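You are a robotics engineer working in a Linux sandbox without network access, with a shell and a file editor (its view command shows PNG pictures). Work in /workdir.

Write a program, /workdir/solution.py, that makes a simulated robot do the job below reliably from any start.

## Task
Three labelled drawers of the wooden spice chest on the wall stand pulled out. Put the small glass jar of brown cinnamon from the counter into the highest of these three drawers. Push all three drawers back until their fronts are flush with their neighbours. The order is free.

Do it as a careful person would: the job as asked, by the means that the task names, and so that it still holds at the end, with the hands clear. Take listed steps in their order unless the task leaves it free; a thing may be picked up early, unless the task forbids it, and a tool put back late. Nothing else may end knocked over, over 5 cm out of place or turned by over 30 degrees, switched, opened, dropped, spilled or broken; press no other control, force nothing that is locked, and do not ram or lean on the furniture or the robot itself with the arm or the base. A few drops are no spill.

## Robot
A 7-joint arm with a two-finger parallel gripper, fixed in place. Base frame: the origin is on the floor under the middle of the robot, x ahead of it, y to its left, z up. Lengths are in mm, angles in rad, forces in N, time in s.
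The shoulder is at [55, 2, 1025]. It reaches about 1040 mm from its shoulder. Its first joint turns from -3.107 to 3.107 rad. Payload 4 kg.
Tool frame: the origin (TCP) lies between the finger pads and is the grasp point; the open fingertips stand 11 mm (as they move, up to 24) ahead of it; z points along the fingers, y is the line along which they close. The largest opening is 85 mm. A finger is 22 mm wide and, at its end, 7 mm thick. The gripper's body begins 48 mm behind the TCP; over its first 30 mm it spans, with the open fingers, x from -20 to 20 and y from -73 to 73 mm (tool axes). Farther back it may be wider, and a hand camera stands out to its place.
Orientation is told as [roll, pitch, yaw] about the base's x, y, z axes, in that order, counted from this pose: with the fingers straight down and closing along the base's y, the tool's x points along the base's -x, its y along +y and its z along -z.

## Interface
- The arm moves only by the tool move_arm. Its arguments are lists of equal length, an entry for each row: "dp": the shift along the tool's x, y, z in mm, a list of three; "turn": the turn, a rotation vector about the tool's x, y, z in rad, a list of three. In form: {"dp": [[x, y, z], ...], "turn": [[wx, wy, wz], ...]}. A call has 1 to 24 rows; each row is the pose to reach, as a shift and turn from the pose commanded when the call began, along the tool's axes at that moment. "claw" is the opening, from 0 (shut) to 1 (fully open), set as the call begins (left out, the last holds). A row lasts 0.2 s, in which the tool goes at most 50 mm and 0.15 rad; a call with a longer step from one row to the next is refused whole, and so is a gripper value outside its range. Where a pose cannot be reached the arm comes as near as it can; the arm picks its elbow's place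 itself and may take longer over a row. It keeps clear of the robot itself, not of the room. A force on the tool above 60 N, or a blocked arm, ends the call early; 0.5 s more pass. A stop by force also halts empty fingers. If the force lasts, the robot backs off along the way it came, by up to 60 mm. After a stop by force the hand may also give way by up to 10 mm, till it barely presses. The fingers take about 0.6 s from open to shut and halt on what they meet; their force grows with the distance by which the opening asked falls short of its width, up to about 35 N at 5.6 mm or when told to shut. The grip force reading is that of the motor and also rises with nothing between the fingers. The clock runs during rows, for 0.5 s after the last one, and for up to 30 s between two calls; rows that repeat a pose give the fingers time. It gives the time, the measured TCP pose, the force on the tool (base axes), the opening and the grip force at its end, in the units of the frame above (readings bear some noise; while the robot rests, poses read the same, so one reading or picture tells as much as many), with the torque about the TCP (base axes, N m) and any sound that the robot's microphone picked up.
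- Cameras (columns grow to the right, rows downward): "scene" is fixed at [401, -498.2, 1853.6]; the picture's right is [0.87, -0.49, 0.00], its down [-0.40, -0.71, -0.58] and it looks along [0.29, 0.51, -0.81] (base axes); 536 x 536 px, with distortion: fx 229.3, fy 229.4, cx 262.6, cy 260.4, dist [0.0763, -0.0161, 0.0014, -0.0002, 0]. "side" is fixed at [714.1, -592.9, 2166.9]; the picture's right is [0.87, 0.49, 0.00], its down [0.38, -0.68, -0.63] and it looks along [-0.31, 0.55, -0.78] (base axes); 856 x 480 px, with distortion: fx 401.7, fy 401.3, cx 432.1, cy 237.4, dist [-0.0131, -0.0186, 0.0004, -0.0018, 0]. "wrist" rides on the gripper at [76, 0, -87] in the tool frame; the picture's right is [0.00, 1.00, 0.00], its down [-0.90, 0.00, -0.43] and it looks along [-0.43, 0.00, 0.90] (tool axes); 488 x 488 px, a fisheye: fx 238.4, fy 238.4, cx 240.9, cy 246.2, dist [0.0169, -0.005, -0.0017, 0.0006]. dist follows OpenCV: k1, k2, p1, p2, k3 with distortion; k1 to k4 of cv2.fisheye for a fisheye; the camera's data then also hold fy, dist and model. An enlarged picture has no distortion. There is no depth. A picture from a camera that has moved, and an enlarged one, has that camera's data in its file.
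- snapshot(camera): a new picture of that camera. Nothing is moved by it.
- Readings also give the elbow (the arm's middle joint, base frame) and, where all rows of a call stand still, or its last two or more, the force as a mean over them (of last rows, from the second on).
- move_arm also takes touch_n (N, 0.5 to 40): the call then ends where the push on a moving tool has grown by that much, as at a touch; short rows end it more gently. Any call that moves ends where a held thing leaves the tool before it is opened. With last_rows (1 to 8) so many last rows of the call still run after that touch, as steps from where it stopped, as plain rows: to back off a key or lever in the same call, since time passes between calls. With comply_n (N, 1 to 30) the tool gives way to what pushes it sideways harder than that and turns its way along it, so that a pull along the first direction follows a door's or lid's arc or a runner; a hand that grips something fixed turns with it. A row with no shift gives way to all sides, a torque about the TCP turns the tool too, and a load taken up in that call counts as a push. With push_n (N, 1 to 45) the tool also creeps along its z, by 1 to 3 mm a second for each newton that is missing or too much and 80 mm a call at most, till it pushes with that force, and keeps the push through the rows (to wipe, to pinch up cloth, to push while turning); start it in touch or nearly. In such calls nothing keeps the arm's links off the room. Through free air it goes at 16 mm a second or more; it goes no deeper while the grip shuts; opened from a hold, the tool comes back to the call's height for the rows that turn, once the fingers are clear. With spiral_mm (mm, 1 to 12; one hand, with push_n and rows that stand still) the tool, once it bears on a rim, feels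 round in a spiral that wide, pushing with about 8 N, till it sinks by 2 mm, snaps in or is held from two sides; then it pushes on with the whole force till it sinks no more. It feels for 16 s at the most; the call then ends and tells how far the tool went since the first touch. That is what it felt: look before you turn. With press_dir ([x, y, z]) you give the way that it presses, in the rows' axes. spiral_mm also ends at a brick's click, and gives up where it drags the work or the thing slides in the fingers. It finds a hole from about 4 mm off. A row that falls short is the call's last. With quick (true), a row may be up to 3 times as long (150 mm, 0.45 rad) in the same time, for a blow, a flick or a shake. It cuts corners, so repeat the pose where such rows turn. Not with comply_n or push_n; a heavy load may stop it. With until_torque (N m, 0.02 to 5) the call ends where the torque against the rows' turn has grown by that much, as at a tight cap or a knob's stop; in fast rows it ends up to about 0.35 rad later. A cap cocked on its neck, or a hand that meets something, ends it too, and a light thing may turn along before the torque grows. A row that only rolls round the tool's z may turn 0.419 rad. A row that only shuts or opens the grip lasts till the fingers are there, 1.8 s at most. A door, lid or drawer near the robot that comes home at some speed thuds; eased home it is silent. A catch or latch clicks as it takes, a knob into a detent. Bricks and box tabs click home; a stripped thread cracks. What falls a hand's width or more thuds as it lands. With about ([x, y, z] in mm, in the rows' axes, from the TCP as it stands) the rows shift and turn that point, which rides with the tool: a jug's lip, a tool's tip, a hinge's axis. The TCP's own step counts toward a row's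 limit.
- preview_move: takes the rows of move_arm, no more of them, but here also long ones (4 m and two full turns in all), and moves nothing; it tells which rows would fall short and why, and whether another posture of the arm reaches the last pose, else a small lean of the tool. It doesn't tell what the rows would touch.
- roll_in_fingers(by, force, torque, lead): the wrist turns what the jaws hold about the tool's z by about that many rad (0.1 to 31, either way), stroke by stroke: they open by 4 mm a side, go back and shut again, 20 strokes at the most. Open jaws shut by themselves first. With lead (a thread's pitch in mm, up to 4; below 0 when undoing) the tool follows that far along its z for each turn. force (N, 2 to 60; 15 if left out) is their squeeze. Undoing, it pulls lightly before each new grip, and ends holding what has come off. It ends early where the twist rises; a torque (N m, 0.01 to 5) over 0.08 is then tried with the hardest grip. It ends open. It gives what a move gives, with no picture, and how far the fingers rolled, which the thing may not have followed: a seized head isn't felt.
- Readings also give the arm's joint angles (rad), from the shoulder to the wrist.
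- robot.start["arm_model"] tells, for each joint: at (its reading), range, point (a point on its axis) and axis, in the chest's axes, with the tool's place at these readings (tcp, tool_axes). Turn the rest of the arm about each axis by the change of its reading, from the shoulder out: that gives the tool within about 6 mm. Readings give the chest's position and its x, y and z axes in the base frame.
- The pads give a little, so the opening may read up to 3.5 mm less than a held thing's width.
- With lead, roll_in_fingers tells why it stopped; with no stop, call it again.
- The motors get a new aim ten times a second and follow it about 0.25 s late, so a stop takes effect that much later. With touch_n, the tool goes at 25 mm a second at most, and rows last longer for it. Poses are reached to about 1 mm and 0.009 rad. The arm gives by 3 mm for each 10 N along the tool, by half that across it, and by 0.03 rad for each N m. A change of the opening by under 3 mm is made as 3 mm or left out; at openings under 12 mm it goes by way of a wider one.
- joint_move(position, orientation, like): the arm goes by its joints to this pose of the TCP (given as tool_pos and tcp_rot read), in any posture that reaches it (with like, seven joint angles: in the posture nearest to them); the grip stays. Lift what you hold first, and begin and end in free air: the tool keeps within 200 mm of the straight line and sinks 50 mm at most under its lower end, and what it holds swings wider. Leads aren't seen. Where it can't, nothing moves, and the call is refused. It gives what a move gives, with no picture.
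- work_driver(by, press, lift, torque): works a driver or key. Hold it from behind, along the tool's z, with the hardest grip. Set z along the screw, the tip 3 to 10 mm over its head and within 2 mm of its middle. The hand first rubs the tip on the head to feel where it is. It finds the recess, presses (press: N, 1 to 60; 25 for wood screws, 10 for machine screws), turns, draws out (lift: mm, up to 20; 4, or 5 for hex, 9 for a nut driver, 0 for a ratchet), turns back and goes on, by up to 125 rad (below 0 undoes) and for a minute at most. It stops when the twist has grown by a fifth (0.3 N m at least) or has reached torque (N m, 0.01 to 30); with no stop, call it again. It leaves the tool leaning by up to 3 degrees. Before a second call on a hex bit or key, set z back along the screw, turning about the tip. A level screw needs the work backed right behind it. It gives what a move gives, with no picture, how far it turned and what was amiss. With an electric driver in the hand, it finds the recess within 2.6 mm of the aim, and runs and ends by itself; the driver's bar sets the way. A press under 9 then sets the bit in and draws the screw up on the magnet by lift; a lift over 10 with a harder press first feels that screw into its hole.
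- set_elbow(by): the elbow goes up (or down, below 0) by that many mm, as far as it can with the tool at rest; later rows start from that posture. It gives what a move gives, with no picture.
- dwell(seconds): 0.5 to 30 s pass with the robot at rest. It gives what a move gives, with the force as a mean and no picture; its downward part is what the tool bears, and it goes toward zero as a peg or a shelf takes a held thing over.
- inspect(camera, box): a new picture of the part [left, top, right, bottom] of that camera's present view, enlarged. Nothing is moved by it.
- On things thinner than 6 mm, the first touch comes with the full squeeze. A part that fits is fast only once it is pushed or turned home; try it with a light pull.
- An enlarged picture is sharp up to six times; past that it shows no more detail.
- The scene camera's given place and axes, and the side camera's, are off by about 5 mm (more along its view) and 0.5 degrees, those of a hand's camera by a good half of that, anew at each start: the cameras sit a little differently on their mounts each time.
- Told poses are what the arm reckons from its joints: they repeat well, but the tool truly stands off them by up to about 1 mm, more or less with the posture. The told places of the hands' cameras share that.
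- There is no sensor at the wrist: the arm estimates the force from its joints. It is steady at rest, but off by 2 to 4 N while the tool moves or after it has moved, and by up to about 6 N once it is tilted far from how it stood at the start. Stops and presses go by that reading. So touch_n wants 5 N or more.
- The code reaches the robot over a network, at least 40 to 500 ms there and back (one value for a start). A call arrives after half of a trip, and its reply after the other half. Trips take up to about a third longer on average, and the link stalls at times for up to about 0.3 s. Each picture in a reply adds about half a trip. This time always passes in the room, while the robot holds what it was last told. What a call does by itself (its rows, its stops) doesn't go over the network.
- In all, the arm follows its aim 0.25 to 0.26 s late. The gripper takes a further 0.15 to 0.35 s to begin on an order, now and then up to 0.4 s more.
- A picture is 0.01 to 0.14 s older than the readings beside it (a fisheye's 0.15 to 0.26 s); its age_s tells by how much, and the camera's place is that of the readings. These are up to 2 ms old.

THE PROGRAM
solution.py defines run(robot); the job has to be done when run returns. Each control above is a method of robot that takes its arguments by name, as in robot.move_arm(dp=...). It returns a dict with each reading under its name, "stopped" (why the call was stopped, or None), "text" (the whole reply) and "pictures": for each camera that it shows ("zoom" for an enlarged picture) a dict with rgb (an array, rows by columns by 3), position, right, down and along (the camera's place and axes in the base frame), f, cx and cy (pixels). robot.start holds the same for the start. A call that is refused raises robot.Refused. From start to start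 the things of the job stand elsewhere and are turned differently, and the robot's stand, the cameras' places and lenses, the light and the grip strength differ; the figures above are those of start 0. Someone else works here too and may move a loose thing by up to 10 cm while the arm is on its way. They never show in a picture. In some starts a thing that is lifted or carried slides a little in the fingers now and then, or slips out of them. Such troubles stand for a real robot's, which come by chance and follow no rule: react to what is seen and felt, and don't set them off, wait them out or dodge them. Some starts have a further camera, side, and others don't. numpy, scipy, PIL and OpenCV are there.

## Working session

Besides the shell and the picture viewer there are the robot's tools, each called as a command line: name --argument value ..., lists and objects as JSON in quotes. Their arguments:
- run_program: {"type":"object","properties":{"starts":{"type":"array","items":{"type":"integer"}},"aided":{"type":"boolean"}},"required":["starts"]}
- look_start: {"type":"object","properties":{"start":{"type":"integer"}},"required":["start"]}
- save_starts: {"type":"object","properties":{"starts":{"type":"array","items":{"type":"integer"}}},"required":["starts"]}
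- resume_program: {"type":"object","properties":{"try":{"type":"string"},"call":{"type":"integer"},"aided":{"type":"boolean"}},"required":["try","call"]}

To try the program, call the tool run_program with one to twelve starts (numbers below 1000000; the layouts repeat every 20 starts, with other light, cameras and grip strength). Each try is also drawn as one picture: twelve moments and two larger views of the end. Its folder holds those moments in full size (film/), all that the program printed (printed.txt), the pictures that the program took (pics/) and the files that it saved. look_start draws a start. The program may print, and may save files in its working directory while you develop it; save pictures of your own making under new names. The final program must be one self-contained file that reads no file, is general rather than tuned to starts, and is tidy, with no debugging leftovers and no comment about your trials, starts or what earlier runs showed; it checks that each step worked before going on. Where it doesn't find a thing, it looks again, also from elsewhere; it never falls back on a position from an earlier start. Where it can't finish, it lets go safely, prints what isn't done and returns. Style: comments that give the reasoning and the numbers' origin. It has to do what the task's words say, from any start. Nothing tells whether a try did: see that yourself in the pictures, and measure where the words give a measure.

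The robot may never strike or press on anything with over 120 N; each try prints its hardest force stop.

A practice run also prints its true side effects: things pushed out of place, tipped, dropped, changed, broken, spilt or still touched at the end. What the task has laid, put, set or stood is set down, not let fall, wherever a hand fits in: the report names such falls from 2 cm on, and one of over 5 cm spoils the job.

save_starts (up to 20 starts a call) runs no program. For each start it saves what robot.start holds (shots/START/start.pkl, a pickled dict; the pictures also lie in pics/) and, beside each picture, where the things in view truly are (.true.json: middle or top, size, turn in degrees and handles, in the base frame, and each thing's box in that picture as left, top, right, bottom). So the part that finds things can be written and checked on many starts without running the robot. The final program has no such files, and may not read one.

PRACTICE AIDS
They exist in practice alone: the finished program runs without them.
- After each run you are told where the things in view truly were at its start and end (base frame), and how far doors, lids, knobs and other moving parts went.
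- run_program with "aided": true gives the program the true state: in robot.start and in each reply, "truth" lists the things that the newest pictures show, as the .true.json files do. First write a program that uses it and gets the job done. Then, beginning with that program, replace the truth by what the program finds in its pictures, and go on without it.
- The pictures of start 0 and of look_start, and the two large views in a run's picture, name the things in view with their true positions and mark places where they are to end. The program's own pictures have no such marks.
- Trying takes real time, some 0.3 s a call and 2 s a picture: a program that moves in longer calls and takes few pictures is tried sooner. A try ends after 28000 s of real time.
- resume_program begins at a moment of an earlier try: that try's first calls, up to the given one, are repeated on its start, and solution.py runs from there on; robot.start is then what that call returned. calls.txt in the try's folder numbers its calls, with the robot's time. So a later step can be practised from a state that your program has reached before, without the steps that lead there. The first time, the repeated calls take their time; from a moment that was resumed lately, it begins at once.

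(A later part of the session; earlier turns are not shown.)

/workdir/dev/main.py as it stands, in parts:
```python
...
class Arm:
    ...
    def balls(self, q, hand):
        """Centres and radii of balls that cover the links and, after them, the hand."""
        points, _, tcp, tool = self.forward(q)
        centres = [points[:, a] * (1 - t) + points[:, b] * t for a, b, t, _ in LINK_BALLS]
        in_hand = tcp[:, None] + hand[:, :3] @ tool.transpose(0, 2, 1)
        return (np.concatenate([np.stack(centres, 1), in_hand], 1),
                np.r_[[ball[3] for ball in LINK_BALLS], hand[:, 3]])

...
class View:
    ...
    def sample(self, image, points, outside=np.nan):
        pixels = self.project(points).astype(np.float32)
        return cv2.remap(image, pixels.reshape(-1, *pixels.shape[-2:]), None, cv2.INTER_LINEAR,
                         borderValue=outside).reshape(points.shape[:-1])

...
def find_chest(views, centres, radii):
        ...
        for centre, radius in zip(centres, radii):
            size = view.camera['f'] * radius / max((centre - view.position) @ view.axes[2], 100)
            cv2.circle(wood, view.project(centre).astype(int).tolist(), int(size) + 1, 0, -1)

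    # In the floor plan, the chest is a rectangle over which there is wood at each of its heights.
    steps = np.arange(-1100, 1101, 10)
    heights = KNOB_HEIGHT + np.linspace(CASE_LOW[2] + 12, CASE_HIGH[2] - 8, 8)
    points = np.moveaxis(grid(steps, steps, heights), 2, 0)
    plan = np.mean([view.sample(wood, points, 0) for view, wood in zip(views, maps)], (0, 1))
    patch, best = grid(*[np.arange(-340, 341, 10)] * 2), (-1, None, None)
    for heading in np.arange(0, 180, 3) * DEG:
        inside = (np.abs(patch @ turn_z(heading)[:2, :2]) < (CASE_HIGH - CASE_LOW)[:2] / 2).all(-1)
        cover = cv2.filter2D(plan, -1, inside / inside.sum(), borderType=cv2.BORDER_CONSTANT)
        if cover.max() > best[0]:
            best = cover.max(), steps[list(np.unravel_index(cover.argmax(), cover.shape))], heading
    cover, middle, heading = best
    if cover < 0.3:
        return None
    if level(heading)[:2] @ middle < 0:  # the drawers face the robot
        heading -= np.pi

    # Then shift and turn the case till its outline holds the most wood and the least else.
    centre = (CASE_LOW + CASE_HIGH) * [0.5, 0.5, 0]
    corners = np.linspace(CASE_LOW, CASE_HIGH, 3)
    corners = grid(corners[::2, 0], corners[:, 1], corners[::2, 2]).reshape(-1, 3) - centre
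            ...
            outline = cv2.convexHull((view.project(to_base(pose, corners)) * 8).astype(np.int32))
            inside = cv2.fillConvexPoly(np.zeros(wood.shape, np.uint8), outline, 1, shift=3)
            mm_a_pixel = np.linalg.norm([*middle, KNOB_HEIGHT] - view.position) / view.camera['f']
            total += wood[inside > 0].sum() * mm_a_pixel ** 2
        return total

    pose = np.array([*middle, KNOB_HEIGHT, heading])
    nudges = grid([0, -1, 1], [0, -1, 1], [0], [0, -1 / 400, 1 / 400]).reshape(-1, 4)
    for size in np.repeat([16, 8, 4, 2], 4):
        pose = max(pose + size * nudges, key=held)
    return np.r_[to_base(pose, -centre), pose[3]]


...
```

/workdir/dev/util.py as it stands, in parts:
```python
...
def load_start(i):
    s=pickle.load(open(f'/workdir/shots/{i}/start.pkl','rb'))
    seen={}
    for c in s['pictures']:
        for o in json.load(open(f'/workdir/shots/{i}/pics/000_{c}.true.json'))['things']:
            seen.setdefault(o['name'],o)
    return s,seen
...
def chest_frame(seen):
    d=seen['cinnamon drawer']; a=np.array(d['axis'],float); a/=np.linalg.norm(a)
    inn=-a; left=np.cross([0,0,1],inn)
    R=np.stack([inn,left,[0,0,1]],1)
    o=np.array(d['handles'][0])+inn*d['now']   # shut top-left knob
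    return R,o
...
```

```bash
cd /workdir && sed -n 700,1050p dev/main.py
```

```text
                                         points[..., 2] - COUNTER_HEIGHT - clutter)


# ---------------------------------------------------------------- the job

class Job:
    def __init__(self, robot):
        self.robot, self.move = robot, Mover(robot)
        self.chest = None
        self.jar_place = None  # the lid's middle where the jar was last seen on the counter
        self.lid_at_grip = None  # how far over the TCP the lid was seen as the fingers shut
        self.to_do = ['shut the two lower drawers', 'put the jar into the highest drawer',
                      'shut that drawer']

    def work(self):
        self.locate_chest()
        top, *lower = self.survey()
        for drawer in reversed(lower):
            self.shut(drawer)
        self.to_do.pop(0)
        self.bring_jar(top)
        self.to_do.pop(0)
        self.shut(top)
        self.to_do = ['check that the fronts are flush']
        self.check_fronts()

    def picture(self):
        return View(self.robot.snapshot(camera='wrist')['pictures']['wrist'])

    def true_view(self):
        return self.picture().mounted(self.chest.mount)

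    def bearing(self, point):
        return np.arctan2(*(point - self.move.arm.shoulder)[1::-1])

    def go_to_look(self, target, heading, yaw, tilts, distances, not_from=()):
        """Get the target straight ahead of the camera, over the fingers.

        The pose is near `yaw` off the heading and near the first tilt and distance, and away from
        the camera places `not_from`.
        """
        options = []
        for off, tilt, distance in product(np.arange(-45, 46, 15), tilts, distances):
            R = aim(heading + off * DEG, tilt * DEG)
            eye = target - R[:, 2] * distance
            if all(np.linalg.norm(eye - place) > 130 for place in not_from):
                cost = (2 * abs(off - yaw) + abs(tilt - tilts[0])) * DEG + abs(distance - distances[0]) / 150
                options.append((cost, [(eye - R @ CAMERA, R)]))
        return bool(options and self.move.go_to_best(options, self.chest.room(), 20))

    def look_at_chest(self, yaw, not_from=()):
        """From about 380 mm all the knobs fit into the part of the picture that the fingers leave."""
        chest = self.chest
        if not self.go_to_look(chest.place(CASE_MIDDLE - [30, 0, 0]), chest.pose[3], yaw,
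                               (76, 86, 64, 50), (380, 320, 440, 500), not_from):
            raise Trouble('found no way to look at the chest')
        view = self.picture()
        chest.add_look(view)
        return view.position

    # -- the chest

    def locate_chest(self):
        move = self.move
        pictures = {name: picture for name, picture in self.robot.start['pictures'].items()
                    if name != 'wrist'}
        for _ in range(3):
            centres, radii = move.arm.balls(move.q, move.hand())
            pose = find_chest([View(picture) for picture in pictures.values()], centres[0], radii)
            if pose is not None:
                break
            # The arm may hide it. The way back toward the shoulder is the one known to be free.
            move.shift(-level(self.bearing(move.pos)) * 60, touch_n=15)
            pictures = {name: self.robot.snapshot(camera=name)['pictures'][name] for name in pictures}
        else:
            raise Trouble('did not find the spice chest')
        self.chest = Chest(pose)
        # A hand among the open drawers leaves along them, the one way that cannot catch on any.
        centres, radii = move.arm.balls(move.q, move.hand())
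        gap = (self.chest.room()(centres) - radii)[0, len(LINK_BALLS):].min()
        if gap < 10:
            move.shift(-self.chest.inward * min(15 - gap, 120))
        move.grip(0)

    def survey(self):
        """Find the three open drawers, the highest first. Looks from two sides give their depth."""
        chest, places = self.chest, []
        for yaw in (-25, 25, 0, -45, 45):
            places.append(self.look_at_chest(yaw, places))
            if (len(chest.out) == 3 and all(chest.seen[drawer] >= 2 for drawer in chest.out)
                    and sum(chest.seen.values()) >= 16):
                chest.surveyed = True
                return sorted(chest.out, key=lambda drawer: drawer[1])
        raise Trouble('did not make out three open drawers')

    def is_flush(self, drawer):
        return self.chest.seen[drawer] > 0 and self.chest.out[drawer] < FLUSH

    def shut(self, drawer):
        """Push a drawer home, harder each time that it stays out; a drawer may take up to 40 N."""
        for force in (12, 25, 40):
            self.push(drawer, force)
            if not self.chest.seen[drawer]:
                self.look_at_chest(0)
            if self.is_flush(drawer):
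                return
        raise Trouble('a drawer does not go home')

    def push(self, drawer, force):
        """Push the knob with the shut fingertips, as nearly along the runner as the arm allows."""
        chest, move = self.chest, self.move

        def on_knob(R, out):
            """The pose in which the foremost corner of the tips (22 by 14 mm) meets the knob."""
            sideways = R[:, 1] @ chest.inward
            corner = [11, 7 * np.sign(sideways) * (abs(sideways) > 0.1), 24]
            return chest.place(knob(drawer, out - KNOB_FACE)) - R @ corner, R

        move.grip(0)
        options = [(2 * abs(yaw) + 1.5 * (np.pi / 2 - tilt),
                    [on_knob(aim(chest.pose[3] + yaw, tilt), out)
                     for out in np.linspace(chest.out[drawer] + 40, 0, 5)])
                   for yaw, tilt in grid([0, 15, -15, 30, -30], [82, 70, 58, 45]).reshape(-1, 2) * DEG]
        poses = move.go_to_best(options, chest.room(), 10, hand_balls(0, tips=False),
                                chest.room(without=drawer))
        if not poses:
            raise Trouble('cannot reach the knob of a drawer')
        R = poses[0][1]
        chest.add_look(self.picture())
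        move.line([on_knob(R, chest.out[drawer] + 25)])
        # The last stretch is slow and aims past home, so that the drawer's own stop ends it.
        if move.line([on_knob(R, 12)], 5, touch_n=min(force + 10, 40)):
            move.line([on_knob(R, -10)], 1.2, touch_n=force)
        chest.out[drawer] = max((on_knob(R, 0)[0] - move.pos) @ chest.inward, 0)
        move.shift(-chest.inward * 60)
        chest.touched(drawer)
        chest.add_look(self.picture())

    def check_fronts(self):
        """Measure the three drawers against the others once more, which leaves the hand well clear."""
        places = []
        for yaw in (0, -30, 30):
            for drawer in self.chest.out:
                self.chest.touched(drawer)
            places.append(self.look_at_chest(yaw, places))
            if all(map(self.is_flush, self.chest.out)):
                return
            for drawer in self.chest.out:
                if self.chest.seen[drawer] and not self.is_flush(drawer):
                    self.shut(drawer)
        raise Trouble('could not see all three fronts flush')

    # -- the jar

    def bring_jar(self, drawer):
        for _ in range(8):
            try:
                if self.pick_up():
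                    return self.stand_in(drawer)
            except Slipped:
                self.move.shift(UP * 30)
        raise Trouble('could not keep hold of the jar')

    def jar_candidates(self):
        """Where the jar may be: its last place, then any gold seen in a sweep over the counter."""
        chest = self.chest
        if self.jar_place is not None:
            yield self.jar_place
        height = LID_HEIGHT - chest.pose[2]
        plane = chest.place(grid(np.arange(-1200, 0, 4), np.arange(-1150, -450, 4), [height])[:, :, 0])
        for along, over in ((-500, 160), (-280, 160), (-720, 160), (-500, 320), (-500, 40), (-900, 200)):
            target = chest.place([along, COUNTER_EDGE - over, height])
            if not self.go_to_look(target, self.bearing(target), 0, (20, 5, 35, 50), (370, 310, 430)):
                continue
            view = self.true_view()
            # Only what shows against the counter top counts: the rug has yellow in it too.
            behind = plane + (plane - view.position) * JAR_HEIGHT / (view.position[2] - LID_HEIGHT)
            yield from find_gold(view, plane, chest.local(behind)[..., 1] < COUNTER_EDGE)[:3]

    def see_jar(self, near):
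        """The lid's middle, if the jar stands within sight of the hand; it may have been moved."""
        found = find_lid(self.true_view(), near, UP, 150, (0.86, 1.16))
        return None if found is None else found[0]

    def go_over(self, lid):
        """Hover over a place on the counter in a posture from which the hand can come down on it."""
        heading = self.bearing(lid)
        options = [(abs(yaw), [(lid + UP * (height - GRIP_DEPTH), aim(heading + yaw, GRIP_TILT))
                               for height in (200, 130, 60, 0)])
                   for yaw in np.arange(-60, 61, 15) * DEG]
        return self.move.go_to_best(options, self.chest.room(), -15, hand_balls(OPEN),
                                    self.chest.room(clutter=10))

    def find_jar(self):
        """Hover over the jar, having seen its lid from above, where it does not glare."""
        for guess in self.jar_candidates():
            for _ in range(3):
                lid = self.see_jar(guess) if self.go_over(guess) else None
                if lid is None:
                    break
                if np.linalg.norm(lid - guess) < 35:
                    self.jar_place = lid
                    return
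                guess = lid
        raise Trouble('did not find the jar standing on the counter')

    def rise(self):
        self.move.shift(UP * (LID_HEIGHT + 182 - self.move.pos[2]))

    def come_down(self):
        """Lower the open fingers round the jar, looking at each stop. False if it has been moved.

        The tips are level with the lid when the TCP is 43 mm over its place; from then on
        a step to the side could tip the jar over, so the hand starts afresh instead.
        """
        move = self.move
        move.line([(np.r_[self.jar_place[:2], move.pos[2]], move.axes)])
        for height in (120, 85, 58, 30, 0):
            guard = {'touch_n': 8} if height < 85 else {}
            free = move.line([(self.jar_place + UP * (height - GRIP_DEPTH), move.axes)], **guard)
            lid = self.see_jar(self.jar_place)
            if lid is None:
                return False
            moved, self.jar_place = np.linalg.norm(lid - self.jar_place), lid
            if moved > 7 or not free:
                return False
        return move.line([(self.jar_place - UP * GRIP_DEPTH, move.axes)])

    def lid_in_hand(self):
        """How far over the TCP the lid of the held jar is, by its size in the picture; or None."""
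        move, view = self.move, self.true_view()
        axis = move.axes @ JAR_AXIS
        found = find_lid(view, move.pos + axis * GRIP_DEPTH, axis, 55, (0.68, 1.15))
        if found is None:
            return None
        centre, size = found
        return (view.position + (centre - view.position) / size - move.pos) @ axis

    def slide(self):
        """How far the jar has slid down in the fingers since they shut."""
        for _ in range(3):
            height = self.lid_in_hand()
            if height is not None:
                return self.lid_at_grip - height
            self.move.rest()
        # Unseen, the opening still tells whether the pads are on the glass or up on the lid.
        return 0 if self.move.opening > JAR_RADIUS + LID_RADIUS else GRIP_DEPTH

    def pick_up(self):
        """Grip the jar and lift it, a little at first. False if it has to be taken anew."""
        move = self.move
        move.grip(OPEN)
        self.find_jar()
        if self.come_down():
            move.grip(0)
            self.lid_at_grip = self.lid_in_hand()
            # The pads give up to 3.5 mm on the glass; the lid alone would read narrower still.
            move.holding = self.lid_at_grip is not None and -5 < move.opening - 2 * JAR_RADIUS < 4
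            if move.holding:
                for lift in (12, 30, 60, 100):
                    move.shift(UP * lift, 5 + lift / 7)
                    if self.slide() > 6:  # the pads are about to leave the glass
                        self.lower_onto(COUNTER_HEIGHT)
                        break
                else:
                    return True
            move.grip(OPEN)
        self.rise()
        return False

    def lower_onto(self, surface):
        """Lower the jar till a surface at that height bears it. False if it is held up above it."""
        move = self.move
        for force in (7, 10, 13):  # the force reading drifts by 2 to 4 N in a move
            above = move.pos[2] - HANG - self.slide() - surface
            if above < 5 and force > 7:
                return True
            if above < 20 or move.shift(-UP * (above - 10), 5, touch_n=force):
                move.shift(-UP * (min(above, 10) + 8), 2, touch_n=force)
        return move.pos[2] - HANG - self.slide() - surface < 10

    def ways_in(self, drawer):
        """Options to stand the jar in the middle of the drawer and draw the hand out again.

        Where the robot stands near the chest, its arm fits between the drawer and its own mast
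        only if the hand comes in leaning and swung aside, and straightens as it sinks.
        """
        chest = self.chest
        # 66 mm behind the front, the hand's underside clears the front and its camera the case.
        foot = chest.place(knob(drawer, chest.out[drawer]) + [FRONT_INNER + 66, 0, DRAWER_FLOOR])
        options = []
        for yaw, swing, lean, far in product(np.array([0, 7, -7, 14, -14]) * DEG, np.array([0, 20, -20]) * DEG,
                                             np.array([0, 10, 20]) * DEG, (40, 110)):
            poses = []
            # The foot passes 27 mm over the front, which is 93 mm high, in case the jar slides.
            for back, rise, share in ((far, 120, 1), (far * 0.7, 120, 1), (far * 0.4, 118, 1),
                                      (12, 112, 1), (8, 75, 0.7), (3, 40, 0.3), (0, 22, 0), (0, 0, 0)):
                R = aim(chest.pose[3] + yaw + swing * share, GRIP_TILT + lean * share)
                poses.append((foot - chest.inward * back + UP * rise + R @ JAR_AXIS * HANG, R))
            down = poses[-1][0]
            poses += [(down - R[:, 2] * 45 + UP * 10, R),
                      (down - R[:, 2] * 75 + UP * 10 - chest.inward * 50, R)]
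            options.append((4 * abs(yaw) + abs(swing) + 2 * lean, poses))
        return foot, options

    def stand_in(self, drawer):
        chest, move = self.chest, self.move
        foot, options = self.ways_in(drawer)
        poses = move.go_to_best(options, chest.room(), -2, hand_balls(2 * JAR_RADIUS),
                                chest.room(hollow=drawer))
        if not poses:
            raise Trouble('found no way into the drawer')
        slide = max(self.slide(), 0)
        way = [(pos + R @ JAR_AXIS * slide, R) for pos, R in poses[:7]]
        move.line(way[:4], 12)
        try:
            move.line(way[4:], 5, touch_n=10)
            if not self.lower_onto(foot[2]):
                move.line(way[::-1], 12)
                raise Trouble('the jar does not go down into the drawer')
        except Slipped:
            pass  # it was over the drawer already; the look below tells where it is
        move.grip(2 * JAR_RADIUS + 18)  # as wide as the drawer's sides allow
        higher = UP * max(move.pos[2] - poses[7][0][2], 0)
        move.line([(pos + higher, R) for pos, R in poses[8:]], 12)
        for _ in range(3):
            if find_lid(self.true_view(), foot + UP * JAR_HEIGHT, UP, 75, (0.88, 1.25)):
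                return
            move.shift(UP * 20)
        raise Trouble('did not see the jar standing in the drawer')

    def let_go(self):
        """Stand a held jar back where it came from; rather keep it than let it fall."""
        move = self.move
        try:
            if move.holding and self.go_over(self.jar_place) and self.lower_onto(COUNTER_HEIGHT):
                move.grip(OPEN)
                self.rise()
        except (Trouble, Slipped, self.robot.Refused):
            print('The jar could not be stood back on the counter.')


def run(robot):
    job = Job(robot)
    try:
        job.work()
    except (Trouble, robot.Refused) as trouble:
        job.let_go()
        print(f'Stopped: {trouble}. Not done: {"; ".join(job.to_do)}.')
    else:
        print('The jar stands in the highest drawer, and the three drawers are flush.')
```

```bash
cd /workdir && cat dev/wrap.py; cat dev/t_coarse2.py; cat dev/util.py; nproc
```

```text
# ======== development wrapper
import pickle, time, traceback, functools
np.set_printoptions(precision=1, suppress=True, linewidth=220)
_L = []; _REC = []; _T = {}
def _log(*a): _L.append(' '.join(str(x) for x in a))
def _trace(cls, name, show=lambda self, a, r: r):
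    f = getattr(cls, name)
    @functools.wraps(f)
    def g(self, *a, **k):
        t = time.process_time()
        r = f(self, *a, **k)
        _log(name, show(self, a, r), f'[{time.process_time() - t:.1f}]')
        return r
    setattr(cls, name, g)
def _chest(self, a, r):
    s = f'pose {self.pose[:3]} {self.pose[3] / DEG:.1f} mount {self.mount} out {({d: round(float(o), 1) for d, o in self.out.items()})} seen {list(self.seen.values())}'
    if 'o' in _T: s += f' ERR {(self.pose[:3] - _T["o"]) @ turn_z(self.pose[3])}'
    return s
_trace(Chest, 'add_look', _chest)
_trace(Job, 'locate_chest', lambda s, a, r: _chest(s.chest, a, r))
_trace(Mover, 'route', lambda s, a, r: (None if r is None else len(r), round(float(np.linalg.norm(a[0] - s.q)), 1)))
_trace(Mover, 'travel')
_trace(Mover, 'go_to_best', lambda s, a, r: r and (r[0][1][:, 2], round(float(s.gap(a[1])))))
for _n in ('see_jar', 'lid_in_hand', 'come_down', 'pick_up', 'lower_onto', 'stand_in', 'push', 'survey'): _trace(Job, _n)
class _Robot:
    def __init__(self, r): self.r = r; self.start = r.start; self.Refused = r.Refused; self.note(r.start)
    def note(self, rep):
        for o in rep.get('truth', []):
            if o['name'] == 'cinnamon drawer':
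                _T.setdefault('o', np.array(o['handles'][0]) - unit(np.array(o['axis'])) * o['now']); _T['d'] = o['now']
            if o['name'] == 'cinnamon jar': _T['j'] = (o['centre'], o['tilt'])
    def __getattr__(self, n):
        def f(**k):
            try: rep = getattr(self.r, n)(**k)
            except self.Refused as e: _log('  REFUSED', n, e); raise
            self.note(rep)
            if n == 'snapshot':
                _REC.append(dict(pic=rep['pictures'][k['camera']], line=len(_L), truth=rep.get('truth')))
                _log('  snap', len(_REC) - 1, _T.get('j', ''), _T.get('d', ''))
            else:
                _log('  ', n, rep['time'], np.array(rep['tool_pos']), 'F', np.array(rep['contact_force']), 'w', rep['grip_width'], (rep['stopped'] or '')[:90], rep.get('heard', ''), 'q', np.round(rep['joint angles'], 2).tolist())
            return rep
        return f
_run = run
def run(robot):
    try: _run(_Robot(robot))
    except Exception: print(traceback.format_exc()[-900:])
    finally:
        open('log.txt', 'w').write('\n'.join(_L)); pickle.dump(_REC, open('pics.pkl', 'wb'))
from util import *
exec(open('main.py').read())
np.set_printoptions(precision=1,suppress=True,linewidth=200)
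import time
E_=[]
for i in range(40):
    s,seen=load_start(i); R,o=chest_frame(seen); h=np.arctan2(R[1,0],R[0,0]); arm=Arm(s); row=[]
    c,r=arm.balls(np.array(s['joint angles']),hand_balls(85))
    for cams in (['scene'],['scene','side']):
        t=time.time(); p=find_chest([View(s['pictures'][c_]) for c_ in cams],c[0],r)
        row+=list(np.r_[((to_base(p,CASE_MIDDLE)-o-R@CASE_MIDDLE)@R)[:2],(p[3]-h)/DEG]) if p is not None else [np.nan]*3
    E_.append(row)
    if not np.abs(row).max()<22: print(i,np.array(row))
print(np.quantile(E_,[0,.1,.5,.9,1],axis=0),time.time()-t)
import pickle, json, glob, numpy as np, cv2
from PIL import Image
from scipy.spatial.transform import Rotation as Rot
def load_start(i):
    s=pickle.load(open(f'/workdir/shots/{i}/start.pkl','rb'))
    seen={}
    for c in s['pictures']:
        for o in json.load(open(f'/workdir/shots/{i}/pics/000_{c}.true.json'))['things']:
            seen.setdefault(o['name'],o)
    return s,seen
def axes(p): return np.array([p['right'],p['down'],p['along']],float)
def proj(p,X):
    X=np.asarray(X,float); c=(X-p['position'])@axes(p).T
    fy=p.get('fy',p['f']); m=p.get('model')
    if m=='fisheye':
        r=np.hypot(c[...,0],c[...,1]); t=np.arctan2(r,c[...,2]); k=p['dist']
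        td=t*(1+k[0]*t**2+k[1]*t**4+k[2]*t**6+k[3]*t**8); s=td/np.maximum(r,1e-9); x=c[...,0]*s;y=c[...,1]*s
    else:
        x=c[...,0]/c[...,2];y=c[...,1]/c[...,2]
        if m=='radial':
            k1,k2,p1,p2,k3=p['dist']; r2=x*x+y*y; g=1+k1*r2+k2*r2**2+k3*r2**3
            x,y=x*g+2*p1*x*y+p2*(r2+2*x*x), y*g+p1*(r2+2*y*y)+2*p2*x*y
    return np.stack([p['f']*x+p['cx'],fy*y+p['cy']],-1)
def chest_frame(seen):
    d=seen['cinnamon drawer']; a=np.array(d['axis'],float); a/=np.linalg.norm(a)
    inn=-a; left=np.cross([0,0,1],inn)
    R=np.stack([inn,left,[0,0,1]],1)
    o=np.array(d['handles'][0])+inn*d['now']   # shut top-left knob
    return R,o
def sheet(ims,cols,name):
    w=max(i.shape[1] for i in ims);h=max(i.shape[0] for i in ims)
    rows=(len(ims)+cols-1)//cols
    W=np.zeros((rows*h,cols*w,3),np.uint8)
    for k,i in enumerate(ims):
        if i.ndim==2: i=np.stack([i]*3,-1)
        W[(k//cols)*h:(k//cols)*h+i.shape[0],(k%cols)*w:(k%cols)*w+i.shape[1]]=i
    Image.fromarray(W).save(name)
def recs():
    out={}
    for f in sorted(glob.glob('/workdir/runs/*/rec.pkl')):
        out[f.split('/')[-2]]=pickle.load(open(f,'rb'))
    return out
2
```

```bash
cd /workdir/dev && cat > t_coarse3.py <<'E'
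from util import *
import sys,time
src=open('main.py').read()
np.set_printoptions(precision=1,suppress=True,linewidth=200)
S=[load_start(i) for i in range(40)]
def test(name,reps):
    s_=src
    for a,b in reps:
        assert a in s_,a
        s_=s_.replace(a,b)
    G={}; exec(s_,G)
    E_=[]
    for i,(s,seen) in enumerate(S):
        R,o=chest_frame(seen); h=np.arctan2(R[1,0],R[0,0]); arm=G['Arm'](s); row=[]
        c,r=arm.balls(np.array(s['joint angles']),G['hand_balls'](85))
        for cams in (['scene'],['scene','side']):
            p=G['find_chest']([G['View'](s['pictures'][c_]) for c_ in cams],c[0],r); M=G['CASE_MIDDLE']
            row+=list(np.r_[((G['to_base'](p,M)-o-R@M)@R)[:2],np.degrees(p[3]-h)]) if p is not None else [np.nan]*3
        E_.append(row)
        if not np.abs(row).max()<25: print('   ',i,np.array(row))
    print(name); print(np.quantile(E_,[0,.5,1],axis=0),flush=True)
loop=[("""    for size in np.repeat([16, 8, 4, 2], 4):
        pose = max(pose + size * nudges, key=held)""","""    for size in np.repeat([16, 8, 4, 2], 8):
        pose = max(pose + size * nudges, key=held)""")]
test('loop',loop)
low=[("plan = np.mean([view.sample(wood, points, 0) for view, wood in zip(views, maps)], (0, 1))","plan = np.mean([np.sort(view.sample(wood, points, 0), 0)[:4] for view, wood in zip(views, maps)], (0, 1))"),("cover < 0.3","cover < 0.0")]
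test('low4',low)
E
time python3 t_coarse3.py
```

```text
    13 [-44.   -1.1   1.4 -17.7  -5.9   4. ]
    18 [-34.  -15.1   1.4  -8.   -9.6   0.6]
    38 [-26.   -7.6   0.6 -12.    0.1  -1.4]
loop
[[-44.  -16.2  -4.  -17.7  -9.6  -1.4]
 [ -2.   -1.2   0.4  -3.    0.8   0.2]
 [ 22.   24.9   2.4  13.7  12.    4. ]]
    13 [-44.   -1.1   1.4 -17.7  -5.9   4. ]
    18 [-34.  -15.1   1.4  -8.   -9.6   0.6]
    23 [ 45.6 -30.6   9.8   2.  -10.   -0.3]
    30 [ -2.   -5.5  -0.5 240.5 -38.4 -85.1]
    38 [-26.   -7.6   0.6 -12.    0.1  -1.4]
low4
[[-44.  -30.6  -4.  -17.7 -38.4 -85.1]
 [ -2.   -1.5   0.6  -1.2   0.8   0.1]
 [ 45.6  24.9   9.8 240.5  12.    4. ]]
real	1m5.943s
user	1m2.469s
sys	0m2.077s
```

```bash
cd /workdir/dev && python3 - <<'E'
s=open('main.py').read()
s=s.replace("""    for size in np.repeat([16, 8, 4, 2], 4):
        pose = max(pose + size * nudges, key=held)""","""    for size in np.repeat([16, 8, 4, 2], 8):
        pose = max(pose + size * nudges, key=held)""")
open('main.py','w').write(s)
E
cd /workdir && cat dev/main.py dev/wrap.py > solution.py && python3 -c "import solution"
```

```text
(no output)
```

run_program --starts '[0,1,7]' --aided true

```text
start 0: the program ran to its end; ended at 3 s after 1 calls; force stops 0; side effects: none; picture: runs/010_start0/film.png
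truly, at the start (base frame, mm): cinnamon jar middle [449.0, -414.0, 909.0], turned 128.0 degrees; cinnamon drawer middle [450.0, 485.0, 1290.0], slid to 120.0 (shut 0.0, open 125.0); sugar drawer middle [690.0, 301.0, 1182.0], slid to 80.0 (shut 0.0, open 125.0); walnut drawer middle [570.0, 393.0, 1074.0], slid to 100.0 (shut 0.0, open 125.0); walnut middle [584.0, 386.0, 1062.0], turned -43.0 degrees
truly, at the end (base frame, mm): cinnamon jar middle [449.0, -414.0, 909.0], turned 128.0 degrees; cinnamon drawer middle [450.0, 485.0, 1290.0], slid to 120.0 (shut 0.0, open 125.0); sugar drawer middle [690.0, 301.0, 1182.0], slid to 80.0 (shut 0.0, open 125.0); walnut drawer middle [570.0, 393.0, 1074.0], slid to 100.0 (shut 0.0, open 125.0); walnut middle [584.0, 386.0, 1062.0], turned -43.0 degrees
truly, parts that move: cinnamon drawer slides from 0 (shut) to 125 (open) mm: 120 at the start, 120 to 120 on the way, 120 at the end; sugar drawer slides from 0 (shut) to 125 (open) mm: 80 at the start, 80 to 80 on the way, 80 at the end; walnut drawer slides from 0 (shut) to 125 (open) mm: 100 at the start, 100 to 100 on the way, 100 at the end
Stopped: found no way to look at the chest. Not done: shut the two lower drawers; put the jar into the highest drawer; shut that drawer.

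start 1: the program ran to its end; ended at 160 s after 91 calls; force stops 0; side effects: none; picture: runs/010_start1/film.png
truly, at the start (base frame, mm): cinnamon jar middle [-14.0, -518.0, 909.0], turned -110.0 degrees; cinnamon drawer middle [411.0, 175.0, 1290.0], slid to 120.0 (shut 0.0, open 125.0); sugar drawer middle [451.0, -125.0, 1182.0], slid to 80.0 (shut 0.0, open 125.0); walnut drawer middle [431.0, 25.0, 1074.0], slid to 100.0 (shut 0.0, open 125.0); sugar cube middle [454.0, -103.0, 1161.0], turned -84.0 degrees; sugar cube middle [456.0, -72.0, 1161.0], turned -102.0 degrees; sugar cube middle [483.0, -102.0, 1161.0], turned -70.0 degrees; sugar cube middle [486.0, -74.0, 1161.0], turned -73.0 degrees; bay leaf drawer middle [531.0, -125.0, 1074.0], slid to 0.0 (shut 0.0, open 125.0); walnut middle [436.0, 10.0, 1062.0], turned -88.0 degrees; tea drawer middle [531.0, -275.0, 1182.0], slid to -0.0 (shut 0.0, open 125.0); clove drawer middle [531.0, -275.0, 1074.0], slid to 0.0 (shut 0.0, open 125.0); walnut middle [488.0, 11.0, 1062.0], turned -107.0 degrees; mahlab drawer middle [531.0, -125.0, 1290.0], slid to 0.0 (shut 0.0, open 125.0); walnut middle [437.0, 66.0, 1062.0], turned -103.0 degrees; soap drawer middle [531.0, -275.0, 1290.0], slid to 0.0 (shut 0.0, open 125.0)
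truly, at the end (base frame, mm): cinnamon jar middle [552.0, 174.0, 1305.0], turned -43.0 degrees; cinnamon drawer middle [531.0, 175.0, 1290.0], slid to -0.0 (shut 0.0, open 125.0); sugar drawer middle [531.0, -125.0, 1182.0], slid to -0.0 (shut 0.0, open 125.0); walnut drawer middle [531.0, 25.0, 1074.0], slid to -0.0 (shut 0.0, open 125.0); mahlab drawer middle [531.0, -125.0, 1290.0], slid to 0.0 (shut 0.0, open 125.0); aniseed drawer middle [531.0, 25.0, 1290.0], slid to 0.0 (shut 0.0, open 125.0); sage drawer middle [531.0, 25.0, 1182.0], slid to 0.0 (shut 0.0, open 125.0); sugar cube middle [536.0, -72.0, 1161.0], turned -102.0 degrees; sugar cube middle [534.0, -103.0, 1161.0], turned -84.0 degrees; soap drawer middle [531.0, -275.0, 1290.0], slid to 0.0 (shut 0.0, open 125.0); sugar cube middle [563.0, -102.0, 1161.0], turned -70.0 degrees; sugar cube middle [566.0, -74.0, 1161.0], turned -73.0 degrees
truly, parts that move: cinnamon drawer slides from 0 (shut) to 125 (open) mm: 120 at the start, -0 to 120 on the way, -0 at the end; sugar drawer slides from 0 (shut) to 125 (open) mm: 80 at the start, -0 to 80 on the way, -0 at the end; walnut drawer slides from 0 (shut) to 125 (open) mm: 100 at the start, -0 to 100 on the way, -0 at the end; bay leaf drawer slides from 0 (shut) to 125 (open) mm: 0 at the start, 0 to 0 on the way, 0 at the end; tea drawer slides from 0 (shut) to 125 (open) mm: -0 at the start, -0 to -0 on the way, -0 at the end; clove drawer slides from 0 (shut) to 125 (open) mm: 0 at the start, 0 to 0 on the way, 0 at the end; mahlab drawer slides from 0 (shut) to 125 (open) mm: 0 at the start, 0 to 0 on the way, 0 at the end; soap drawer slides from 0 (shut) to 125 (open) mm: 0 at the start, 0 to 0 on the way, 0 at the end
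The jar stands in the highest drawer, and the three drawers are flush.

start 7: the program ran to its end; ended at 174 s after 93 calls; force stops 0; side effects: none; picture: runs/010_start7/film.png
truly, at the start (base frame, mm): cinnamon jar middle [704.0, -104.0, 909.0], turned 139.0 degrees; cinnamon drawer middle [450.0, 556.0, 1290.0], slid to 120.0 (shut 0.0, open 125.0); sugar drawer middle [690.0, 372.0, 1182.0], slid to 80.0 (shut 0.0, open 125.0); walnut drawer middle [570.0, 464.0, 1074.0], slid to 100.0 (shut 0.0, open 125.0)
truly, at the end (base frame, mm): cinnamon jar middle [550.0, 658.0, 1305.0], turned -172.0 degrees; cinnamon drawer middle [534.0, 641.0, 1290.0], slid to -0.0 (shut 0.0, open 125.0); sugar drawer middle [747.0, 428.0, 1182.0], slid to -0.0 (shut 0.0, open 125.0); walnut drawer middle [641.0, 534.0, 1074.0], slid to -0.0 (shut 0.0, open 125.0); aniseed drawer middle [641.0, 534.0, 1290.0], slid to 0.0 (shut 0.0, open 125.0); mahlab drawer middle [747.0, 428.0, 1290.0], slid to 0.0 (shut 0.0, open 125.0); sage drawer middle [641.0, 534.0, 1182.0], slid to 0.0 (shut 0.0, open 125.0); sugar cube middle [713.0, 470.0, 1161.0], turned -57.0 degrees; sugar cube middle [734.0, 446.0, 1161.0], turned -39.0 degrees; bay leaf drawer middle [747.0, 428.0, 1074.0], slid to 0.0 (shut 0.0, open 125.0); sugar cube middle [753.0, 467.0, 1161.0], turned -25.0 degrees
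truly, parts that move: cinnamon drawer slides from 0 (shut) to 125 (open) mm: 120 at the start, -0 to 120 on the way, -0 at the end; sugar drawer slides from 0 (shut) to 125 (open) mm: 80 at the start, -0 to 80 on the way, -0 at the end; walnut drawer slides from 0 (shut) to 125 (open) mm: 100 at the start, -0 to 100 on the way, -0 at the end; mahlab drawer slides from 0 (shut) to 125 (open) mm: 0 at the start, 0 to 0 on the way, 0 at the end; sage drawer slides from 0 (shut) to 125 (open) mm: 0 at the start, 0 to 0 on the way, 0 at the end; aniseed drawer slides from 0 (shut) to 125 (open) mm: 0 at the start, 0 to 0 on the way, 0 at the end; linden drawer slides from 0 (shut) to 125 (open) mm: 0 at the start, 0 to 0 on the way, 0 at the end; soap drawer slides from 0 (shut) to 125 (open) mm: 0 at the start, 0 to 0 on the way, 0 at the end
The jar stands in the highest drawer, and the three drawers are flush.
```

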